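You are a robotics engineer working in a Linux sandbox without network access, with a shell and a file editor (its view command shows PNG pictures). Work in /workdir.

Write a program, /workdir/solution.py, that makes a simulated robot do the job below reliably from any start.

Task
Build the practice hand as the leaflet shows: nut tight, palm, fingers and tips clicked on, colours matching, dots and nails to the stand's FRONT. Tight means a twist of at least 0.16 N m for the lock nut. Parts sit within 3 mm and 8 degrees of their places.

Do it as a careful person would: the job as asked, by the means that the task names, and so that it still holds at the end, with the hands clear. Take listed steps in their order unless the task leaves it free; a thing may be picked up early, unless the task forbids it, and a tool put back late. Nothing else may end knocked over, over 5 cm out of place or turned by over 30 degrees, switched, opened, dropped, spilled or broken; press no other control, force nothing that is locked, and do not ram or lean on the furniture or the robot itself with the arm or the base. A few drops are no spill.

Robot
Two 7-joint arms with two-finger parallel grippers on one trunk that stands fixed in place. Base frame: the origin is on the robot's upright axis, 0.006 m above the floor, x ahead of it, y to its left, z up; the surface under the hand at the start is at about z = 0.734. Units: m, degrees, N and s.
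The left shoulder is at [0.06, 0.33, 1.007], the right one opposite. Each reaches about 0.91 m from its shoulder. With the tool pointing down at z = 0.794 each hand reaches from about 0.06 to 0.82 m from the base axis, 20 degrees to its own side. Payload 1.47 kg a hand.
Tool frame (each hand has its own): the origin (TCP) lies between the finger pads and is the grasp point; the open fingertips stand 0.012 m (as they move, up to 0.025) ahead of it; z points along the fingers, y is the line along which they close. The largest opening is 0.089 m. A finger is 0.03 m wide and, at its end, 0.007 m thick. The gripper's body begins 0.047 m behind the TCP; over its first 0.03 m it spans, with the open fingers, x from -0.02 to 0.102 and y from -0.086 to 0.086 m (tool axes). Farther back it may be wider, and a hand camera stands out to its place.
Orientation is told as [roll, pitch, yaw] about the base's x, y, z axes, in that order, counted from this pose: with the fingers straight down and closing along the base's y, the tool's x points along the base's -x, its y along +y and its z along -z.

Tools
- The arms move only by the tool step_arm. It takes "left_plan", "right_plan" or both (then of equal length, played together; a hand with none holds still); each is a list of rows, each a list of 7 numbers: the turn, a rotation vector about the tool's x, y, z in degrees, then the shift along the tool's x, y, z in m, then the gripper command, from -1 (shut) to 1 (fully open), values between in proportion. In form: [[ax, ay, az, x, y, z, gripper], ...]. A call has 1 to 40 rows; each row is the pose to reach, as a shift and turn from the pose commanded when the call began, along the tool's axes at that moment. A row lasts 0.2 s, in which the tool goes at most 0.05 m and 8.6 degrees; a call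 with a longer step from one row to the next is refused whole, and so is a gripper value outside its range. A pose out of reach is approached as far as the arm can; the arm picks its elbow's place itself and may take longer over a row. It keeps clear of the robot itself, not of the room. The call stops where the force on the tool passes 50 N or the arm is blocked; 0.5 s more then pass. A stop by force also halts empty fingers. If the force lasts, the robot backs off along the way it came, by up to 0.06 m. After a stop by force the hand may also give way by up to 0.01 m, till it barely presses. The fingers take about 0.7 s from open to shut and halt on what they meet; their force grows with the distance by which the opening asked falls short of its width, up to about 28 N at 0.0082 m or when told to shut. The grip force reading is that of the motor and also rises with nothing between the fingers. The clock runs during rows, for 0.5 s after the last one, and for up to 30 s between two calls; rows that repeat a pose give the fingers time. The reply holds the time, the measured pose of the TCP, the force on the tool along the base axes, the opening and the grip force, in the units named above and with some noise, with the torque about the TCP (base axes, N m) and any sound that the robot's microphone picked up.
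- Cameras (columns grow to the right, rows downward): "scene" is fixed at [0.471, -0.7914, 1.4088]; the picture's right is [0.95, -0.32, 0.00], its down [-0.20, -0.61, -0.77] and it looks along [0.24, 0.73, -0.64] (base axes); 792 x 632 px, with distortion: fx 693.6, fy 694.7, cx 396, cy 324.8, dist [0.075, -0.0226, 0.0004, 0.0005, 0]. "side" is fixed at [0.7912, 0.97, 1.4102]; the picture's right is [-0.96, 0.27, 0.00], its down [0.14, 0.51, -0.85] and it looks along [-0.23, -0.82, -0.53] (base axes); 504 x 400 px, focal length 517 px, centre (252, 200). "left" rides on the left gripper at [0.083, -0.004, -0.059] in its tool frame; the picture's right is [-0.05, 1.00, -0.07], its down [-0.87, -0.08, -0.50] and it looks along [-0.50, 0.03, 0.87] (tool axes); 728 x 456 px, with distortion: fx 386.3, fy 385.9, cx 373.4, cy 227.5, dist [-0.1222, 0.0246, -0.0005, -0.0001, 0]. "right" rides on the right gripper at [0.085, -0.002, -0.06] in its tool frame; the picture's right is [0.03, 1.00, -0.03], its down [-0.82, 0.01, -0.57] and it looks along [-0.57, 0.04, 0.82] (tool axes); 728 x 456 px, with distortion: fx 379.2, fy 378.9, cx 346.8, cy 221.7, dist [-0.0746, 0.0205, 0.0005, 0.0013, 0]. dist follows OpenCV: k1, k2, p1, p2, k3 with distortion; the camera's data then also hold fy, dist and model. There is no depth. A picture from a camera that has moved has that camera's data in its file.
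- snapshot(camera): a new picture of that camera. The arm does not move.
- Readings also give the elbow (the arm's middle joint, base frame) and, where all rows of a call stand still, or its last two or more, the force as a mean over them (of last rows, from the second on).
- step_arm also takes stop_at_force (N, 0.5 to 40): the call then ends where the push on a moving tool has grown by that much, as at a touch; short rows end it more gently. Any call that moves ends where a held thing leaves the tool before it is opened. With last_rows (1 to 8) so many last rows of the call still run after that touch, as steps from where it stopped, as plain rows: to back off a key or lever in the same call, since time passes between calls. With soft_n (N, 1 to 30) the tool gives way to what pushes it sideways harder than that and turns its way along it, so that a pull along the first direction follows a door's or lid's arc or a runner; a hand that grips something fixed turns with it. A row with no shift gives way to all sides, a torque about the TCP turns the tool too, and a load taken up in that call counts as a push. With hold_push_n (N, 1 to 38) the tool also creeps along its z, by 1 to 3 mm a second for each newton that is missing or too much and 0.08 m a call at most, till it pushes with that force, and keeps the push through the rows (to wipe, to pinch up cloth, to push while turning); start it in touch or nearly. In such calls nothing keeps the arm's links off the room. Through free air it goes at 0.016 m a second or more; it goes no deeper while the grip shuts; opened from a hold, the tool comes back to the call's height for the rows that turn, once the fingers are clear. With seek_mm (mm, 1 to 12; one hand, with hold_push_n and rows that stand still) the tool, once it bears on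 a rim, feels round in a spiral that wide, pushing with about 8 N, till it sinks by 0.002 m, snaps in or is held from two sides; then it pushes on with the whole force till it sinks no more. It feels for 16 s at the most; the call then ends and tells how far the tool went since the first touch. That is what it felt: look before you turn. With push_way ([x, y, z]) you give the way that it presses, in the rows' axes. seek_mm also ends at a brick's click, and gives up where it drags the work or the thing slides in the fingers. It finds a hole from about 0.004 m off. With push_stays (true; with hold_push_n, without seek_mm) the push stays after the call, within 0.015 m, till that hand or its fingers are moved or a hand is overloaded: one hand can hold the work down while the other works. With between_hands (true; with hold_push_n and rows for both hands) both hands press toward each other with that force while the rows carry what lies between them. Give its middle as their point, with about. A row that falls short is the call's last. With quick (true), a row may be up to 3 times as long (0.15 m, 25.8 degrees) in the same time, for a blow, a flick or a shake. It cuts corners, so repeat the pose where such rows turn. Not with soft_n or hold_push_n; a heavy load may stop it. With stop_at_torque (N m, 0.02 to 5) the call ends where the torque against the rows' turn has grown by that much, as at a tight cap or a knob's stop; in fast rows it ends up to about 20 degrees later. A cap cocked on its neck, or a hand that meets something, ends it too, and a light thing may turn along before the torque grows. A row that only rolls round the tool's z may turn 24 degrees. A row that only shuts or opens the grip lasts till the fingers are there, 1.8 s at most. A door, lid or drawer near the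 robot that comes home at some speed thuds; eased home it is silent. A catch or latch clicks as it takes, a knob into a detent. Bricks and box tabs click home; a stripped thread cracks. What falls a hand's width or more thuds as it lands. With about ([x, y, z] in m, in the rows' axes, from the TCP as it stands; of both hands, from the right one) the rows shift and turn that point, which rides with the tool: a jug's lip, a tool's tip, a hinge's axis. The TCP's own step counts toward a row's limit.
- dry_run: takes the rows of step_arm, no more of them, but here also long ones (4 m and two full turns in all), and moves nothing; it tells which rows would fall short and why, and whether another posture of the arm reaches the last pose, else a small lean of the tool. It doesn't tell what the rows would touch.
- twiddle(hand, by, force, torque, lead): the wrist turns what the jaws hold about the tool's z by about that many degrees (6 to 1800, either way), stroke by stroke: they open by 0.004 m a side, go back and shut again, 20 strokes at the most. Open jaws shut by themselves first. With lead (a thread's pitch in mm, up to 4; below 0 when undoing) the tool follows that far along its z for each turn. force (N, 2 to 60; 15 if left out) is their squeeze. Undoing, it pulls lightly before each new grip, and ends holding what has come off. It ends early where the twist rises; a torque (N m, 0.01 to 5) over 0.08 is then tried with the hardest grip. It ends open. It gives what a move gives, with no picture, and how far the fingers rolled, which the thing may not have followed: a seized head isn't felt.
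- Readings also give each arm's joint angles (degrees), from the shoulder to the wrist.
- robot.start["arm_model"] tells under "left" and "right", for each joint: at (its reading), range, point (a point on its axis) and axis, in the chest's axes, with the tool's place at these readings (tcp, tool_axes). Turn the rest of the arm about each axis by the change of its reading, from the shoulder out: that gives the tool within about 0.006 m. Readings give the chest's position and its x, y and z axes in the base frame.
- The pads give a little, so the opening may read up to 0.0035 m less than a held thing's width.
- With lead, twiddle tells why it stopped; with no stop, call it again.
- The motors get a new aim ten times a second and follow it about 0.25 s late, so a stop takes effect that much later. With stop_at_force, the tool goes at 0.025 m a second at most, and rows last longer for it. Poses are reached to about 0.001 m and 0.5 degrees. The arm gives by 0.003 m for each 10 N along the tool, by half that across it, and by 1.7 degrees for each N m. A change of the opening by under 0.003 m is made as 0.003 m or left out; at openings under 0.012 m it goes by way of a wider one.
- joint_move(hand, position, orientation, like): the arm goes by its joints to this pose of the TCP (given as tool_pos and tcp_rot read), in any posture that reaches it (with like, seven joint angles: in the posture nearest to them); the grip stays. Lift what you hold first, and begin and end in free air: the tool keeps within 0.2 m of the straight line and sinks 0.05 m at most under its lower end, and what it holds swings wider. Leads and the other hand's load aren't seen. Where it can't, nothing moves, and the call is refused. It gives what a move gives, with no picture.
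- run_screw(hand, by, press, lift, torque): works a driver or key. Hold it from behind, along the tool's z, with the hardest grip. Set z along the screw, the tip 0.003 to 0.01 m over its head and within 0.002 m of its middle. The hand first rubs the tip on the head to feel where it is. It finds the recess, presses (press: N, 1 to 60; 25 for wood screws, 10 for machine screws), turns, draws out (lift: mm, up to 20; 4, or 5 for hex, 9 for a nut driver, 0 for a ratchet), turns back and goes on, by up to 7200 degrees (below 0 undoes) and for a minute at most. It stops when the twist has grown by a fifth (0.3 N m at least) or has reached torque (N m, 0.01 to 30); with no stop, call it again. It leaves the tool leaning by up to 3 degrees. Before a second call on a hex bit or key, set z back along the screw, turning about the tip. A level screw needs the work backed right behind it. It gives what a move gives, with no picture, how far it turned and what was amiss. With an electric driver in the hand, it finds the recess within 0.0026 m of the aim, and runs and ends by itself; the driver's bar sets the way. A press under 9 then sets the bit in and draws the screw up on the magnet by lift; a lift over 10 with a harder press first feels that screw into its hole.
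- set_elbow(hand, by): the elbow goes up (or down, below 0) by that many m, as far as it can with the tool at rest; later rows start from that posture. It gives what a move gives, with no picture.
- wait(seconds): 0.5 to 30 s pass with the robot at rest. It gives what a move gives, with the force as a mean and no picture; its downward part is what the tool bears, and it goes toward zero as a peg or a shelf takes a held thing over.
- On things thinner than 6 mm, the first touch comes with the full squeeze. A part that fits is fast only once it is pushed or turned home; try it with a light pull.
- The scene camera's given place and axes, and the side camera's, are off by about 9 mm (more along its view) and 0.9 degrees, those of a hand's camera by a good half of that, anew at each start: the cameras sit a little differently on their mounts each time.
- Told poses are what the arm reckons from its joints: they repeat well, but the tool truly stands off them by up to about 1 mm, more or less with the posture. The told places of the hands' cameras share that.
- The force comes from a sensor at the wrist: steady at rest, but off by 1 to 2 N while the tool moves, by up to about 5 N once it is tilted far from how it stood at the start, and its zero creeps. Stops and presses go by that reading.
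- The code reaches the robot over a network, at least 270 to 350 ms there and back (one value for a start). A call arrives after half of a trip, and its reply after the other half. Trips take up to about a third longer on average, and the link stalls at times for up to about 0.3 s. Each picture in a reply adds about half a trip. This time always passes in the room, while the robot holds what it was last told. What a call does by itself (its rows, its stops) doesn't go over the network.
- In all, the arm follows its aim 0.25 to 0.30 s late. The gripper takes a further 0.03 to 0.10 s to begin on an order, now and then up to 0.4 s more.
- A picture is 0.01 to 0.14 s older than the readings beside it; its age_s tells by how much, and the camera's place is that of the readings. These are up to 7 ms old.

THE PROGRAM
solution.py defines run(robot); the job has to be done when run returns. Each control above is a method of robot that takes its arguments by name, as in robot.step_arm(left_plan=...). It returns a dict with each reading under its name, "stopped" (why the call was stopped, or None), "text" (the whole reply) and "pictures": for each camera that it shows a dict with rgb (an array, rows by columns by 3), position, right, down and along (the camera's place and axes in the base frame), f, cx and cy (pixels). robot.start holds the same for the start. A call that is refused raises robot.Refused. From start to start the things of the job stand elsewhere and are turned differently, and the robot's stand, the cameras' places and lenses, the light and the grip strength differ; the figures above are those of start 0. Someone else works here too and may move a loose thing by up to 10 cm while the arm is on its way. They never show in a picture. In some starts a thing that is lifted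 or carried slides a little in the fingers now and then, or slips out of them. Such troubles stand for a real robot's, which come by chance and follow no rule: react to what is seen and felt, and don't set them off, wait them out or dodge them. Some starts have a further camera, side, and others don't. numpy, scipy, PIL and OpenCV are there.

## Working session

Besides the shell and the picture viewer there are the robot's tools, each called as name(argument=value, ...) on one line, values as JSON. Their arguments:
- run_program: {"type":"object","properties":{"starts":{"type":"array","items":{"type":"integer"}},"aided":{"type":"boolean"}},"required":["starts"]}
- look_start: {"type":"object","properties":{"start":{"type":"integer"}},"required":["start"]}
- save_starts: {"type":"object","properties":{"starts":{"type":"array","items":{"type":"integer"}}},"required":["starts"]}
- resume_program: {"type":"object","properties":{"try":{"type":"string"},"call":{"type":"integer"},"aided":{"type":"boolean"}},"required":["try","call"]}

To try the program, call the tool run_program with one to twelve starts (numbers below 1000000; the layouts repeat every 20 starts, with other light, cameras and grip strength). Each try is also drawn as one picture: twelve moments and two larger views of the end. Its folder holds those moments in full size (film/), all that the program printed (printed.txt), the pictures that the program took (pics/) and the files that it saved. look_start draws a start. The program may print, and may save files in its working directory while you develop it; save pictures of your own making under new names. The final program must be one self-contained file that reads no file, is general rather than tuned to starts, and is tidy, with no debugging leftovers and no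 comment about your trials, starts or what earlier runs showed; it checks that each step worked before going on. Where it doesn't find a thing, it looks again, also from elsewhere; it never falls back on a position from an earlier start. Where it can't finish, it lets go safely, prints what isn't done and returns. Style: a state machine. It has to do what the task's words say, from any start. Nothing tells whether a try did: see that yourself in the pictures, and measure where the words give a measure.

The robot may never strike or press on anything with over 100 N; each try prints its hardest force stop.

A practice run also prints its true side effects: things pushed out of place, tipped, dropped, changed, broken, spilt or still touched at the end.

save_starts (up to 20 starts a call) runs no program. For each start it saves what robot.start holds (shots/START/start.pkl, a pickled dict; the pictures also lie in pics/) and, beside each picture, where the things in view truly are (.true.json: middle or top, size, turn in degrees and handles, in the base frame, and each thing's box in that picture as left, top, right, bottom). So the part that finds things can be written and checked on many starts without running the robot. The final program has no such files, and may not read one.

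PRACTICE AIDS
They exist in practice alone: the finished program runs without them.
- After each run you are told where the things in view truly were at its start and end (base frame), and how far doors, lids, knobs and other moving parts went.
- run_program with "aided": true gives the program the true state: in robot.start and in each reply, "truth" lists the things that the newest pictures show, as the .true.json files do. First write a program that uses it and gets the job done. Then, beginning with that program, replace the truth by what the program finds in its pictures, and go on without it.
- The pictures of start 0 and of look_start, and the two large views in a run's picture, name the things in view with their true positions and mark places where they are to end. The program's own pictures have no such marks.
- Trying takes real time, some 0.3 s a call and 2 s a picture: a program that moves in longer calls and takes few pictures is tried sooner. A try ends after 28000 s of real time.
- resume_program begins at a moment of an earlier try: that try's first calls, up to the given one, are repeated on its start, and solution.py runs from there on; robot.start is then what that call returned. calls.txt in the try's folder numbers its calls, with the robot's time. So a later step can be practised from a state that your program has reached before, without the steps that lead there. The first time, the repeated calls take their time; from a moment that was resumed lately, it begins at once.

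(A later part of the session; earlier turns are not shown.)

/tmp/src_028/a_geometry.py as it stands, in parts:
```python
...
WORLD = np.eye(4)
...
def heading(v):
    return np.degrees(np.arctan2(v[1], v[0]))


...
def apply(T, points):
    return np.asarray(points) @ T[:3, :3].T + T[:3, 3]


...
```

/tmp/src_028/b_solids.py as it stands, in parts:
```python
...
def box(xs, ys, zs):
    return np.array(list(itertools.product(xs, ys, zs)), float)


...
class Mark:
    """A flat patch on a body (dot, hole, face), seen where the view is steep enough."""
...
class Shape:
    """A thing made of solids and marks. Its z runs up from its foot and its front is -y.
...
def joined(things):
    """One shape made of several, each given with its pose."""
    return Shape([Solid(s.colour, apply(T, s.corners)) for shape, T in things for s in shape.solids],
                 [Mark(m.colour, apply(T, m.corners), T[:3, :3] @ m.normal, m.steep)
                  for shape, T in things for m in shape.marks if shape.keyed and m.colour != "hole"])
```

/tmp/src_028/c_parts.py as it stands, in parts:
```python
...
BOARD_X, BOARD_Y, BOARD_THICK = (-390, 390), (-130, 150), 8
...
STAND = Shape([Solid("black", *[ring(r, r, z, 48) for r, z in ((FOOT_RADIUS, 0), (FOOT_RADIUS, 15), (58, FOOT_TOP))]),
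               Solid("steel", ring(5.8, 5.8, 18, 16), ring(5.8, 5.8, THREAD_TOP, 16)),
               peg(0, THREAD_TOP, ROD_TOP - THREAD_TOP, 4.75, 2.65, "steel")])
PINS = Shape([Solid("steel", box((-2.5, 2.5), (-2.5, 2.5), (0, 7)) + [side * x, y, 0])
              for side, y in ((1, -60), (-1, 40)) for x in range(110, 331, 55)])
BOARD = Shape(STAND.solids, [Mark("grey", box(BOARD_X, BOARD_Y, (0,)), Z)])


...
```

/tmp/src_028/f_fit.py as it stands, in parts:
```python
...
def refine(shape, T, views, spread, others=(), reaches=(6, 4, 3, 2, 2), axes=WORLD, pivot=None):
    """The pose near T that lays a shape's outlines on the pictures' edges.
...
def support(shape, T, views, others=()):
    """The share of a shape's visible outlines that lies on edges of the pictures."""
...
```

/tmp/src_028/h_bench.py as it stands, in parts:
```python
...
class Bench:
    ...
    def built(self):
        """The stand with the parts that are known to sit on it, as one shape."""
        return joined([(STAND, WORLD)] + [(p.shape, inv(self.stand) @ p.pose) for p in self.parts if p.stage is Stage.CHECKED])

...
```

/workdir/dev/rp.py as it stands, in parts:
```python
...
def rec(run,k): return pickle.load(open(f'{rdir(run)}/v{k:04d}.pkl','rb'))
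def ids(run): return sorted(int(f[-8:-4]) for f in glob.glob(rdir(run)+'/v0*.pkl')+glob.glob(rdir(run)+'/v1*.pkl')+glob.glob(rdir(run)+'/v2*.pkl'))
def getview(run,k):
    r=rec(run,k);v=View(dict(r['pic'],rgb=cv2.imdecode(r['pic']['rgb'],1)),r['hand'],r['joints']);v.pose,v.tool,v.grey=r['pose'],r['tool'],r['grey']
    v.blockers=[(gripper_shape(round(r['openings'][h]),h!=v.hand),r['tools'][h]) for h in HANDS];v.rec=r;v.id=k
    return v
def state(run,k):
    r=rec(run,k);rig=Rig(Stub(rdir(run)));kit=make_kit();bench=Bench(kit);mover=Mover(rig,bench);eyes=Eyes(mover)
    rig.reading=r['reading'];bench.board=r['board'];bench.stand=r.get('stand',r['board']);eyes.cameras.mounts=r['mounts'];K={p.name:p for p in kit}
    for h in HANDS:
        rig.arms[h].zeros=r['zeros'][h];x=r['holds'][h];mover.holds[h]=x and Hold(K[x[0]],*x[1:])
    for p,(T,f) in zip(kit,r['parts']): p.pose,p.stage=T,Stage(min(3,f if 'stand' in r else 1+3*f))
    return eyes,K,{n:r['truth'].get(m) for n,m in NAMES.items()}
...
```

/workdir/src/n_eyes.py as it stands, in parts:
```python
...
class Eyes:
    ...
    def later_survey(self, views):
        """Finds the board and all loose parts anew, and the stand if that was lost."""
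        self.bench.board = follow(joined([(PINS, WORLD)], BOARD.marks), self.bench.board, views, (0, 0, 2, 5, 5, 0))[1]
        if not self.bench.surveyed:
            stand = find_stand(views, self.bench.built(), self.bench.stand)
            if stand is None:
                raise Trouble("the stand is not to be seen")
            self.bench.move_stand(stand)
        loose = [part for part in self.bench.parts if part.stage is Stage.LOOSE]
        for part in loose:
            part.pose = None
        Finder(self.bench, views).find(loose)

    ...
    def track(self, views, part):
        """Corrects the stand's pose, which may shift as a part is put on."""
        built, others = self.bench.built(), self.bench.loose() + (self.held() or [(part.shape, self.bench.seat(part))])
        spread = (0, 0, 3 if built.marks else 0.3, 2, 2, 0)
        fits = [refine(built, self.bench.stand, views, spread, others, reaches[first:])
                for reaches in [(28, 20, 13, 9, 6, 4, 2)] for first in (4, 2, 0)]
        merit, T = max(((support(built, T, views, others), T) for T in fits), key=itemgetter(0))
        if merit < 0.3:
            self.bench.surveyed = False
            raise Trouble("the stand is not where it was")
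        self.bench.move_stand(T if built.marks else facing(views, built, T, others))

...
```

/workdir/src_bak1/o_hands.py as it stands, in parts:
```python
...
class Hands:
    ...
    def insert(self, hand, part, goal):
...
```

```bash
cd /workdir && cat src/o_hands.py src/p_job.py; cat dev/s3.py dev/f6.sh
```

```text
# ---------------------------------------------------------------- handling

TOUCH = 5.0
PUSHES = (6, 11, 16, 21, 26, 31, 36, 40, 42, 42)
# The twists and pushes by which a part is coaxed on, once its peg is in the mouth of the socket.
COAXING = [(0, push) for push in PUSHES[:4]] + [(twist, 18) for twist in [4] * 2 + [-4] * 5 + [4] * 6]
# The pushes under which a tip is rocked in each grip, and down to which height over its seat.
ROCKINGS = (((11, 14, 14, 14, 14), 2.5), ((14, 16, 18, 21, 24), -2), ((18, 22, 26), -3), ((20, 25, 30), -4))
NAIL_LEAN = 3  # a jaw that bears on the nail tilts a tip backward by about this much
TIGHT = 0.27  # N m; well over the 0.16 that is asked for


class Hands:
    """Picks parts up, sets them down and puts them on."""

    def __init__(self, eyes):
        self.eyes, self.mover, self.rig, self.bench = eyes, eyes.mover, eyes.rig, eyes.bench
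        self.unloaded, self.axes = np.zeros(3), TOOL_DOWN

    def feel_to(self, hand, *goals, pace=5.0, force=TOUCH):
        """Moves on till the last goal or a touch. Returns how far short of the goal the tool is."""
        self.rig.glide(hand, *goals, pace=pace, stop_at_force=force)
        self.mover.check_hold(hand)
        return apart(self.rig.tool(hand), goals[-1])[0]

    def to_height(self, hand, height, **options):
        tool = self.rig.tool(hand)
        return self.feel_to(hand, shift((height - tool[2, 3]) * Z) @ tool, **options)

    def tare(self, hand):
        self.unloaded, self.axes, self.rig.clicks = self.rig.force(hand), self.rig.tool(hand)[:3, :3], 0

    def load(self, hand):
        return self.rig.force(hand) - self.unloaded

    def bear(self, hand, push, part):
        """Bears down on a part's seat with a force, a little toward the rod so that the stand doesn't rock."""
        inward = (self.bench.stand - self.bench.seat(part))[:3, 3] * [1, 1, 0] / 450
        self.rig.lean(hand, self.load(hand) + push * (inward - Z), self.axes)
        self.mover.check_hold(hand)

    def twist(self, hand, angle):
        """Turns the part in a hand about its own axis, and keeps the push on it."""
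        tool, self.axes = self.rig.tool(hand), rot(2, angle) @ self.axes
        self.rig.play(hand, [inv(tool) @ about(rot(2, angle), self.mover.held_pose(hand)[:3, 3]) @ tool])

    def relax(self, hand):
        self.rig.glide(hand, self.rig.tool(hand), pace=8)
        self.mover.check_hold(hand)

    def close_on(self, hand, part, T, grasp):
        """Goes in from before a part, which has the pose T, and grips it. The opening tells how far the jaws turned it."""
        goal = T @ grasp.pose
        before = goal @ shift((8 - grasp.back) * Z)
        if self.feel_to(hand, before, goal @ shift(-4 * Z)) < 3 and self.feel_to(hand, goal, pace=1.5) < 3:
            self.tare(hand)
            self.rig.jaws(hand, 0)
        width = self.rig.opening(hand)
        ways = (turn(yaw * T[2, :3]) @ grasp.pose[:3, 1] for yaw in sorted(range(-80, 81, 5), key=abs))
        firm = grasp.body[grasp.body[:, 2] <= TIP_LENGTH] if part.is_tip else grasp.body
        across = next((way for way in ways if 0.92 * np.ptp(firm @ way) - 3.5 < width), None)
        if across is None or width > 1.05 * grasp.width + 1.2:
            self.rig.jaws(hand, grasp.width + PICK_SPARE)
            self.feel_to(hand, before)
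            raise Trouble(f"the jaws missed the {part.name}")
        tool = self.rig.tool(hand)
        held = inv(tool) @ T @ about(rot(0, -NAIL_LEAN * part.is_tip * across[1] ** 2), part.shape.middle)
        held = about(turn_onto(T[:3, :3] @ across @ tool[:3, :3], Y), apply(held, firm.mean(0))) @ held
        held[1, 3] -= midway(apply(held, firm))[1]
        self.mover.holds[hand], part.pose, part.stage = Hold(part, held, width), None, Stage.LOOSE

    def take(self, part, move):
        self.mover.park(OTHER[move.hand])
        self.rig.jaws(move.hand, move.grasp.width + PICK_SPARE)
        self.mover.travel(move.hand, move.posture)
        self.eyes.confirm(part, move.hand)
        self.close_on(move.hand, part, part.pose, move.grasp)

    def pick(self, part, move):
        """Takes a part and lifts it. One that binds on a pin of the board is rocked free, or else left there."""
        self.take(part, move)
        height = self.rig.tool(move.hand)[2, 3] + LIFT
        for pace in (4, 1, 1):
            if self.to_height(move.hand, height, pace=pace, force=12) < 5:
                self.eyes.sight_held(move.hand)
                return
            self.rock(move.hand)
        part.pose = self.release(move.hand)
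        raise Trouble(f"the {part.name} doesn't come up")

    def release(self, hand):
        """Lets go of a part and backs off. Returns the part's pose."""
        hold, tool = self.mover.holds[hand], self.rig.tool(hand)
        corners = apply(hold.pose, hold.part.shape.corners)
        self.rig.jaws(hand, hold.width + RELEASE_SPARE + 1)
        self.mover.holds[hand] = None
        self.feel_to(hand, tool @ shift((corners[:, 2].min() - fingertip(hold.width) - 18) * Z), force=10)
        return tool @ hold.pose

    def carry_over(self, hand, site):
        """Brings a part above a site, or a little short of it at the end of the arm's reach."""
        goal = site.pose @ inv(self.mover.holds[hand].pose)
        inward = unit((self.rig.arms[hand].shoulder - goal[:3, 3]) * [1, 1, 0])
        options = (self.mover.posture(hand, shift(site.rise * Z + short * inward) @ goal, goal) for short in (0, 4, 8))
        posture = next((posture for posture, _ in options if posture is not None), None)
        if posture is None:
            raise Trouble("the part has turned in the jaws")
        self.mover.travel(hand, posture)
        self.eyes.sight_held(hand)

    def set_down(self, hand, site):
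        part = self.mover.holds[hand].part
        self.carry_over(hand, site)
        goal = self.mover.tool_for(hand, site.pose, True)
        if self.feel_to(hand, shift(25 * Z) @ goal, shift(4 * Z) @ goal) < 3:
            self.feel_to(hand, shift(-2.5 * Z) @ goal, pace=0.6, force=2.5)
        part.pose = self.release(hand)
        self.to_height(hand, goal[2, 3] + 2 * LIFT, force=10)

    def withdraw(self, hand):
        """Lifts a hand clear of the work, and lays down what it holds."""
        hold, tool = self.mover.holds[hand], self.rig.tool(hand)
        near_stand = norm((tool - self.bench.stand)[:2, 3]) < 130
        height = self.bench.summit() + 90 if near_stand and hold else self.bench.board[2, 3] + 130
        if tool[2, 3] < height - 5:
            self.to_height(hand, height, force=10)
        if hold:
            self.mover.park(OTHER[hand])
            self.set_down(hand, resting_site(self.mover, hand))

    def let_go(self, hand):
        """Lowers what a hand still holds till it touches, and leaves it there."""
        if self.mover.holds[hand]:
            self.to_height(hand, self.bench.board[2, 3], pace=2)
            self.release(hand)
            self.withdraw(hand)

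    def hand_over(self, plan):
        giver, taker, grasp = plan.move.hand, plan.takeover.hand, plan.takeover.grasp
        hold = self.mover.holds[giver]
        self.mover.travel(giver, plan.meeting)
        self.rig.jaws(taker, grasp.width + 2 * PICK_SPARE)
        self.mover.travel(taker, plan.takeover.posture)
        self.mover.check_hold(giver)
        self.eyes.sight_held(giver, [self.eyes.snap(hand) for hand in HANDS])
        self.close_on(taker, hold.part, self.mover.held_pose(giver), grasp)
        self.release(giver)
        self.mover.park(giver)
        self.mover.check_hold(taker)

    def put_on(self, hand, site):
        """Puts the part in a hand on its peg or rod. Returns the hands whose cameras see it there."""
        part = self.mover.holds[hand].part
        self.carry_over(hand, site)
        goal = self.mover.tool_for(hand, self.bench.seat(part), not part.shape.keyed)
        self.feel_to(hand, shift(site.rise * Z) @ goal, shift((part.travel + 7) * Z) @ goal)
        onlookers = [hand, OTHER[hand]][:1 + self.eyes.watch(OTHER[hand], part)]
        for tries in (0, 1, 7, 16):
            self.mover.check_hold(hand)
            goal = self.eyes.aim(onlookers if tries < 16 else [hand])
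            if apart(goal, self.rig.tool(hand))[1] > 35 or self.feel_to(hand, shift((part.travel + 3) * Z) @ goal, pace=2) > 3:
                raise Trouble(f"the {part.name} can't be lined up in this grip")
            if any(self.slide_on(hand, goal, k) for k in range(tries)):
                self.push_home(hand, goal)
                return onlookers
        raise Trouble(f"the {part.name} doesn't go on")

    def slide_on(self, hand, goal, k):
        """Lowers a part at the k-th point of a spiral round the aim. Where it meets the rim it is lifted again."""
        hold = self.mover.holds[hand]
        part, seat = hold.part, (goal @ hold.pose)[:3, 3]
        if k:
            self.feel_to(hand, shift(rot(2, 137.5 * k) @ [0.7 * np.sqrt(k), 0, part.travel + 2.5]) @ goal, pace=1.5)
        self.tare(hand)
        for twist, push in COAXING if part.shape.keyed else COAXING[:3]:
            if twist:
                self.twist(hand, twist)
            if self.load(hand)[2] < 3:
                self.to_height(hand, goal[2, 3] - 2, pace=0.6 if part.shape.keyed else 1.2, force=4)
            self.bear(hand, push, part)
            height = self.rig.tool(hand)[2, 3] - goal[2, 3]
            if height > part.travel - 0.8 or norm(self.mover.held_pose(hand)[:2, 3] - seat[:2]) > 5.5:
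                break
            if height < part.proud:
                return True
        self.relax(hand)
        self.to_height(hand, goal[2, 3] + part.travel + 2.5, pace=1.5, force=15)
        return False

    def push(self, hand, part, lowest):
        """Pushes on a part harder and harder, till it clicks or the hand slides past it. Tells whether it clicked."""
        for push in PUSHES if part.shape.keyed else ():
            if not self.rig.clicks and self.rig.tool(hand)[2, 3] > lowest and push > self.load(hand)[2] + 2:
                self.bear(hand, push, part)
        if self.load(hand)[2] > 8:
            self.relax(hand)
        return self.rig.clicks > 0

    def rock(self, hand):
        """Rocks the part in a hand round in a narrow cone, which frees it where it binds on its peg."""
        tool, foot = self.rig.tool(hand), apply(self.mover.held_pose(hand), 5 * Z)
        leans = [np.clip(1.5 * min(k, 12 - k), 0, 3) * rot(2, 45 * k) @ X for k in range(1, 15)]
        self.rig.play(hand, [inv(tool) @ about(turn(lean), foot) @ tool for lean in leans])

    def work_down(self, hand, tip, goal):
        """Works a tip down its tight peg. Where the jaws slide past it, they take it anew. Tells whether it clicked."""
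        for grip, (pushes, height) in enumerate(ROCKINGS):
            if grip:
                self.rig.jaws(hand, self.mover.holds[hand].width + RELEASE_SPARE)
                self.feel_to(hand, shift(2.5 * Z) @ goal, pace=2)
                self.rig.jaws(hand, 0)
            for push in pushes:
                if not self.rig.clicks and self.rig.tool(hand)[2, 3] > goal[2, 3] + height:
                    self.bear(hand, push, tip)
                if not self.rig.clicks and self.rig.tool(hand)[2, 3] > goal[2, 3] + height:
                    self.rock(hand)
            if self.push(hand, tip, goal[2, 3] - 2):
                return True
        return False

    def push_home(self, hand, goal):
        """Pushes the part in a hand down on its seat, and lets go of it."""
        part = self.mover.holds[hand].part
        clicked = self.work_down(hand, part, goal) if part.is_tip else self.push(hand, part, goal[2, 3] - 4)
        part.fast = clicked or part.shape in (COLLAR, SLEEVE)
        part.pose, part.stage = self.mover.held_pose(hand) if part.shape is NUT else self.bench.seat(part), Stage.MOUNTED
        self.release(hand)

    def pressings(self, part):
        """Ways to lay the jaws' sides on a part's top: from the front, or from the side and behind the nail for a tip.

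        Each is a cost, the hand, its posture above the part, and the tool's pose on it.
        """
        corners = part.shape.solids[0].corners if part.is_tip else part.shape.corners
        crown = apply(part.pose, corners[corners[:, 2] > corners[:, 2].max() - 0.5].mean(0) + 4.5 * part.is_tip * Y)
        inward = 180 * (apply(inv(self.bench.stand), crown)[0] > 0)
        for hand, askew in itertools.product(HANDS, (-15, 0, 15)):
            R = self.bench.stand[:3, :3] @ frame(downward(inward + askew if part.is_tip else 90, 3), Z)
            touch = pose(R, crown + R @ [16, 0, -17 if part.is_tip else -12])
            posture, cost = self.mover.posture(hand, shift(35 * Z) @ touch, touch)
            yield cost + abs(askew) / 30, hand, posture, touch

    def press(self, part):
        """Presses a part home from above, where the jaws can't slip as a grip can."""
        _, hand, posture, touch = min(self.pressings(part), key=itemgetter(0))
        if posture is None:
            raise Trouble(f"the top of the {part.name} is out of reach")
        self.mover.park(OTHER[hand])
        self.rig.jaws(hand, 17 if part.shape is PALM else 0)
        self.mover.travel(hand, posture)
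        if self.feel_to(hand, shift(5 * Z) @ touch) > 3:
            raise Trouble(f"something is over the {part.name}")
        self.tare(hand)
        self.feel_to(hand, shift(-4 * Z) @ touch, pace=0.6, force=4)
        part.fast |= self.push(hand, part, touch[2, 3] - part.proud)
        self.rig.glide(hand, shift(35 * Z) @ touch)

    def strokes(self, seat):
        """Ways to turn the nut at any height: the cost, the hand, its first posture, the tool's first pose and the turn."""
        for hand, tilt, span in itertools.product(HANDS, (-25, -15, -5, 5, 15, 25), (90, 150)):
            arm, R = self.rig.arms[hand], rot(1, tilt) @ TOOL_DOWN
            low_corner = R @ [-16 * np.sign(R[2, 0]), 0, fingertip(NUT_WIDTH)]
            tool = seat @ pose(R, 3 * Z - low_corner * [0.3, 0, 1])
            middle = min(range(0, 360, 5), key=lambda yaw: arm.stretch(about(rot(2, yaw), seat[:3, 3]) @ tool))
            arc = [about(rot(2, middle + yaw), seat[:3, 3]) @ tool for yaw in np.linspace(span / 2, -span / 2 - 15, 11)]
            posture, cost = self.mover.posture(hand, arc[0] @ shift(-45 * Z), *arc)
            yield cost - span / 20 + max(max(map(arm.stretch, arc)) - 600, 0) / 15, hand, posture, arc[0], span

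    def grip_nut(self, hand):
        self.rig.jaws(hand, 0)
        if abs(self.rig.opening(hand) - NUT_WIDTH) > 4:
            self.rig.jaws(hand, NUT_WIDTH + PICK_SPARE)
            raise Trouble("the jaws missed the nut")

    def stroke(self, hand, arc, axis):
        """Turns the nut along an arc. Tells whether it resists."""
        self.grip_nut(hand)
        stopped = self.rig.glide(hand, *arc, stop_at_torque=0.3)["stopped"]
        twist = self.rig.torque(hand, axis)[2]
        self.rig.jaws(hand, NUT_WIDTH + 8)
        return bool(stopped) or twist - self.rig.torque(hand, axis)[2] > 0.13

    def snug(self, hand, axis):
        """Turns the nut on in small steps, bearing down so that the stand stays put. Returns the twist that it then bears."""
        free, twist = self.rig.torque(hand, axis)[2], 0
        self.grip_nut(hand)
        self.rig.lean(hand, -8 * Z, self.rig.tool(hand)[:3, :3])
        for _ in range(12):
            tool = self.rig.tool(hand)
            self.rig.play(hand, [inv(tool) @ about(rot(2, -0.4 - 2 * (TIGHT - twist)), axis) @ tool] * 3)
            twist = self.rig.torque(hand, axis)[2] - free
            if twist >= TIGHT:
                break
        self.rig.jaws(hand, NUT_WIDTH + 8)
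        return twist

    def tighten(self, nut):
        """Screws the nut down stroke by stroke, till it is tight."""
        seat = self.bench.seat(nut)
        _, hand, posture, start, span = min(self.strokes(seat), key=itemgetter(0))
        if posture is None:
            raise Trouble("the nut is out of reach")
        self.mover.park(OTHER[hand])
        self.rig.jaws(hand, NUT_WIDTH + PICK_SPARE)
        self.mover.travel(hand, posture)
        if self.feel_to(hand, start) > 3:
            raise Trouble("the jaws don't get round the nut")
        arc = [about(rot(2, -a), seat[:3, 3]) @ shift(-PITCH * a / 360 * Z) @ start for a in np.arange(0, span + 1, 7.5)]
        nut.pose, nut.fast = seat, False
        for _ in range(3200 // span):
            nut.fast = self.stroke(hand, arc, seat[:3, 3]) and any(self.snug(hand, seat[:3, 3]) >= TIGHT for _ in range(2))
            if nut.fast:
                break
            self.rig.glide(hand, *arc[np.argmin([apart(T, self.rig.tool(hand))[1] for T in arc])::-1])
        self.feel_to(hand, self.rig.tool(hand) @ shift(-45 * Z), force=10)


# ---------------------------------------------------------------- the job

MOST_SETBACKS = 15
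PLACE_TOLERANCE, TURN_TOLERANCE = 3, 8


class State(Enum):
    CHOOSE = auto()
    SURVEY = auto()
    LOCATE = auto()
    PLAN = auto()
    MAKE_ROOM = auto()
    PICK = auto()
    SET_DOWN = auto()
    HAND_OVER = auto()
    PUT_ON = auto()
    FASTEN = auto()
    CHECK = auto()
    RECOVER = auto()
    FINISH = auto()
    DONE = auto()


class Job:
    """The state machine. Each state is a method of its name that returns the next state, or raises Trouble."""

    def __init__(self, robot):
        self.bench = Bench(make_kit())
        self.mover = Mover(Rig(robot), self.bench)
        self.eyes = Eyes(self.mover)
        self.hands = Hands(self.eyes)
        self.part, self.course, self.move, self.onlookers = None, None, None, ()
        self.done = set()

    def run(self):
        state = State.CHOOSE
        while state is not State.DONE:
            try:
                state = getattr(self, state.name.lower())()
            except (Trouble, ValueError, cv2.error) as trouble:
                print(f"{state.name.lower()}: {trouble}")
                self.part.setbacks += 1
                state = State.RECOVER if self.part.setbacks < MOST_SETBACKS + 3 else State.FINISH

    def choose(self):
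        self.part = next((part for part in self.bench.parts if part.stage < Stage.CHECKED), None)
        if self.part is None or self.part.setbacks >= MOST_SETBACKS:
            return State.FINISH
        return State.LOCATE if self.bench.surveyed else State.SURVEY

    def survey(self):
        self.eyes.survey(DICE.uniform(-50, 50, 3) * [1, 1, 0] * min(self.part.setbacks, 1))
        self.bench.surveyed = True
        return State.CHOOSE

    def locate(self):
        part, self.onlookers = self.part, ()
        while part.pose is None and part.leads:
            self.eyes.search(part)
        if part.pose is None:
            part.setbacks += 1
            return State.SURVEY
        if part.stage is Stage.LOOSE:
            self.eyes.inspect(part)
            return State.PLAN
        self.eyes.review(part)
        return State.FASTEN if part.stage is Stage.MOUNTED else State.CHECK

    def plan(self):
        self.course = Planner(self.mover, self.part).plan()
        return State.PICK if self.course else State.MAKE_ROOM

    def make_room(self):
        """Where there is no way to grip a part, a loose one beside it is laid elsewhere."""
        blocked = self.part
        cloud = apply(blocked.pose, blocked.shape.sketch)
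        gaps = {part: part.shape.distance(apply(inv(part.pose), cloud), 60) for part in self.bench.parts
                if part is not blocked and part.pose is not None and part.stage is Stage.LOOSE}
        if min(gaps.values(), default=60) >= 60:
            raise Trouble(f"no way to grip the {blocked.name}")
        blocked.setbacks += 1
        self.part = min(gaps, key=lambda part: gaps[part] + 20 * part.setbacks)
        self.eyes.inspect(self.part)
        self.course = Planner(self.mover, self.part).by_moving_closer()
        if self.course is None:
            raise Trouble(f"no way to make room for the {blocked.name}")
        return State.PICK

    def pick(self):
        self.move = self.course.move
        self.hands.pick(self.part, self.move)
        return State.PUT_ON if self.course.seats else State.HAND_OVER if self.course.takeover else State.SET_DOWN

    def set_down(self):
        self.hands.set_down(self.move.hand, self.move.goal)
        self.part.moves += 1
        self.part.setbacks += self.part.moves > 2
        return State.CHOOSE

    def hand_over(self):
        self.hands.hand_over(self.course)
        self.move = self.course.takeover
        return State.PUT_ON

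    def put_on(self):
        self.onlookers = self.hands.put_on(self.move.hand, self.move.goal)
        return State.FASTEN if self.part.shape is NUT else State.CHECK

    def fasten(self):
        self.onlookers = ()
        if self.part.shape is NUT:
            self.hands.tighten(self.part)
        elif self.part.shape.keyed:
            self.hands.press(self.part)
        self.part.fastenings += 1
        return State.CHECK

    def check(self):
        """A part that is not fast, or is seen off its seat, is fastened again. If that doesn't help, it is named at the end."""
        part = self.part
        distance, angle = self.eyes.review(part, self.onlookers)
        if part.fast and distance < PLACE_TOLERANCE and angle < TURN_TOLERANCE:
            self.done.add(part)
        elif part.fastenings < 2:
            return State.FASTEN
        part.pose, part.stage = self.bench.seat(part), Stage.CHECKED
        return State.CHOOSE

    def recover(self):
        if self.bench.board is not None:
            for hand in sorted(HANDS, key=lambda hand: self.mover.holds[hand] is not None):
                self.hands.withdraw(hand)
        return State.CHOOSE

    def finish(self):
        for step, hand in itertools.product((self.hands.let_go, self.mover.park), HANDS):
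            try:
                step(hand)
            except Trouble as trouble:
                print(f"finish: {trouble}")
        left = [part.name for part in self.bench.parts if part not in self.done]
        print("Not done: " + ", ".join(left) if left else "The practice hand is built.")
        return State.DONE


def run(robot):
    Job(robot).run()
from s1 import *
import re
def survey_ids(run,upto):
    return [k for k in ids(run) if k<=upto][-12:]
if __name__=='__main__':
    run,name,upto=sys.argv[1],sys.argv[2],int(sys.argv[3]);ks=survey_ids(run,upto)
    eyes,K,TR=state(run,ks[-1]);views=[getview(run,k) for k in ks];t=TR[name];c=np.array(t['centre'])*1e3;print(t,apply(inv(eyes.bench.board),c))
    vs=[v for v in views if v.inside(v.project(c),0)]
    print([(v.id,v.project(c).round(),bool(v.shows(c[None],margin=3)[0]),round(norm(v.pose[:3,3]-c))) for v in vs])
    M([crop(v,[],c,40,260,False) for v in vs],5,[str(v.id) for v in vs])
    def po(self,shape,T,f=Finder.polish):
        r=f(self,shape,T);nm=[p.name for p in self.bench.parts if p.shape is shape][0]
        if norm(apply(T,shape.middle)-c)<40: print(' p',nm,apply(T,shape.middle).round(),round(heading(T[:3,0])),round(angle_between(T[:3,2],Z)),'->',round(r[0],2),apply(r[1],shape.middle).round(),round(heading(r[1][:3,0])),round(angle_between(r[1][:3,2],Z)))
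        return r
    def pl(self,parts,f=Finder.places_for):
        r=f(self,parts);print('places',len(r),[p.round() for p in r if norm(p-c)<50]);return r
    Finder.polish,Finder.places_for=po,pl
    eyes.sweep=lambda o:views;eyes.bench.surveyed=True;eyes.survey(0)
    print([p.name for p in K.values() if p.pose is None])
#!/bin/bash
cd /workdir/dev
timeout 570 python f6.py 28_300 28_301 28_304 28_305 28_306 28_307 28_308 28_312 28_315 28_316 28_318 28_319 > /tmp/a.txt 2>&1 &
timeout 570 python f6.py 24_212 24_200 24_205 24_209 24_213 24_217 24_202 24_203 24_204 24_210 24_211 24_214 > /tmp/b.txt 2>&1; wait; cat /tmp/a.txt /tmp/b.txt | awk 'NF>2{print} {n++} END{print n" runs"}'
```

```bash
cd /workdir && cat dev/ed.py && python - <<'E'
import sys;sys.path.insert(0,'dev')
p='src/f_fit.py';s=open(p).read()
s=s.rstrip('\n')+'''


def follow(shape, T, views, spread, others=()):
    """The support and the pose of a shape that may have moved some way from T."""
    reaches = (28, 20, 13, 9, 6, 4, 2)
    fits = [refine(shape, T, views, spread, others, reaches[first:]) for first in (4, 2, 0)]
    return max(((support(shape, fit, views, others), fit) for fit in fits), key=itemgetter(0))


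'''
open(p,'w').write(s)
p='src/n_eyes.py';s=open(p).read()
old='''        spread = (0, 0, 3 if built.marks else 0.3, 2, 2, 0)
        fits = [refine(built, self.bench.stand, views, spread, others, reaches[first:])
                for reaches in [(28, 20, 13, 9, 6, 4, 2)] for first in (4, 2, 0)]
        merit, T = max(((support(built, T, views, others), T) for T in fits), key=itemgetter(0))
'''
assert old in s
s=s.replace(old,'''        merit, T = follow(built, self.bench.stand, views, (0, 0, 3 if built.marks else 0.3, 2, 2, 0), others)
''')
old='follow(joined([(PINS, WORLD)], BOARD.marks), self.bench.board'
assert old in s
s=s.replace(old,'follow(BARE_BOARD, self.bench.board')
open(p,'w').write(s)
p='src/c_parts.py';s=open(p).read()
old='''BOARD = Shape(STAND.solids, [Mark("grey", box(BOARD_X, BOARD_Y, (0,)), Z)])
'''
assert old in s
s=s.replace(old,old+'''BARE_BOARD = Shape(PINS.solids, BOARD.marks)
''')
open(p,'w').write(s)
E
dev/build.sh dev/logger.py dev/full.py; cat dev/s1.py dev/rp.py dev/f6.py
```

```text
def sub(f,a,b,n=1):
    f='/workdir/'+f;s=open(f).read(); assert a in s,(f,a); open(f,'w').write(s.replace(a,b,n))
def between(f,a,b,new):
    f='/workdir/'+f;s=open(f).read();i=s.index(a);j=s.index(b,i) if b else len(s);open(f,'w').write(s[:i]+new+s[j:])
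2693 solution.py
from rp import *
def crop(v,things,c,half,px=420,draw=True):
    m=v.project(c);s=px/(2*half*v.focal[0]/norm(c-v.pose[:3,3]))
    im=cv2.warpAffine(v.rgb,np.array([[s,0,px/2-s*m[0]],[0,s,px/2-s*m[1]]]),(px,px),flags=cv2.INTER_CUBIC)
    for sh,T in things if draw else []:
        P,N=outline(sh,T,v,[t for t in things if t[0] is not sh])
        for q in (v.project(P,T)-m)*s+px/2: cv2.circle(im,(int(q[0]*16),int(q[1]*16)),14,(0,255,0),-1,cv2.LINE_AA,4)
    return im
if __name__=='__main__':
  ims=[]
  for a in sys.argv[1:]:
    run,k=a.split(':');k=int(k);eyes,K,TR=state(run,k);v=getview(run,k);held=eyes.held()
    ims.append(crop(v,held+eyes.bench.things(),held[0][1][:3,3]+5*Z,35,400))
  M(ims,min(4,len(ims)),sys.argv[1:])
from data import *
class Stub(Replay):
    def __init__(s,run):
        n=int(run.split('start')[1]);f=run+'/start.pkl'
        s.start=pickle.load(open(f if os.path.exists(f) else f'/workdir/shots/{n}/start.pkl','rb'))
def rdir(run): return run if '/' in run else '/workdir/runs/%03d_start%s'%(int(run.split('_')[0]),run.split('_')[1])
def rec(run,k): return pickle.load(open(f'{rdir(run)}/v{k:04d}.pkl','rb'))
def ids(run): return sorted(int(f[-8:-4]) for f in glob.glob(rdir(run)+'/v0*.pkl')+glob.glob(rdir(run)+'/v1*.pkl')+glob.glob(rdir(run)+'/v2*.pkl'))
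def getview(run,k):
    r=rec(run,k);v=View(dict(r['pic'],rgb=cv2.imdecode(r['pic']['rgb'],1)),r['hand'],r['joints']);v.pose,v.tool,v.grey=r['pose'],r['tool'],r['grey']
    v.blockers=[(gripper_shape(round(r['openings'][h]),h!=v.hand),r['tools'][h]) for h in HANDS];v.rec=r;v.id=k
    return v
def state(run,k):
    r=rec(run,k);rig=Rig(Stub(rdir(run)));kit=make_kit();bench=Bench(kit);mover=Mover(rig,bench);eyes=Eyes(mover)
    rig.reading=r['reading'];bench.board=r['board'];bench.stand=r.get('stand',r['board']);eyes.cameras.mounts=r['mounts'];K={p.name:p for p in kit}
    for h in HANDS:
        rig.arms[h].zeros=r['zeros'][h];x=r['holds'][h];mover.holds[h]=x and Hold(K[x[0]],*x[1:])
    for p,(T,f) in zip(kit,r['parts']): p.pose,p.stage=T,Stage(min(3,f if 'stand' in r else 1+3*f))
    return eyes,K,{n:r['truth'].get(m) for n,m in NAMES.items()}
def M(ims,cols,labels=None): mont(ims,cols,'/workdir/v/m.png',labels=labels)
# replay the first surveys: f6.py tag runs...
from s1 import *
import re
for run in sys.argv[1:]:
    ks=ids(run);n=24 if run=='24_212' else 12
    eyes,K,_=state(run,ks[n]);TR=state(run,ks[n-1])[2];r=rec(run,ks[n])
    views=[getview(run,k) for k in ks[n-12:n]]
    for v in views: v.grey=r['greys'][v.hand];eyes.cameras.place(v)
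    for p in K.values(): p.pose=None
    t=time.time();Finder(eyes.bench,views).find(eyes.bench.parts);out=[]
    for name,p in K.items():
        if p.pose is None: out.append('MISS '+name)
        elif (e:=norm(p.centre-np.array(TR[name]['centre'])*1e3))>8: out.append(f'WRONG {name} {e:.0f}')
    print(run,f'{time.time()-t:.0f}s',*out,flush=True)
```

```bash
cd /workdir/dev && cat > b1.py <<'E'
from s1 import *
for a in sys.argv[1:]:
    run,upto=a.split(':');upto=int(upto);ks=[k for k in ids(run) if k<=upto][-12:]
    eyes,K,TR=state(run,ks[-1]);views=[getview(run,k) for k in ks];r=rec(run,ks[-1])
    tb=[ (k,v) for k,v in r['truth'].items() if 'board' in k.lower() or 'mat' in k.lower() or 'tray' in k.lower()]
    t=time.time();m,T=follow(BARE_BOARD,eyes.bench.board,views,(0,0,2,5,5,0))
    B=eyes.bench.board
    print(a,'before',apply(B,[0,10,0]).round(1),round(heading(B[:3,0]),1),'after',round(m,2),apply(T,[0,10,0]).round(1),round(heading(T[:3,0]),1),[(k,(np.array(v['centre'])*1e3).round(),v.get('turn_deg',v.get('yaw'))) for k,v in tb],round(time.time()-t,1))
E
timeout 300 python b1.py 28_308:1474 28_316:1192
```

```text
28_308:1474 before [685.4 125.6 756.7] -84.3 after 0.55 [670.  128.5 756.7] -82.1 [('practice hand board', array([669., 129., 756.]), -82.0)] 1.3
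28_316:1192 before [745.2 138.4 744.1] -87.7 after 0.62 [744.3 138.  744.1] -87.6 [('practice hand board', array([745., 138., 743.]), -88.0)] 1.3
```

```bash
cd /workdir && dev/f6.sh
```

```text
28_300 28s MISS little tip
24_217 33s MISS sleeve
24 runs
```

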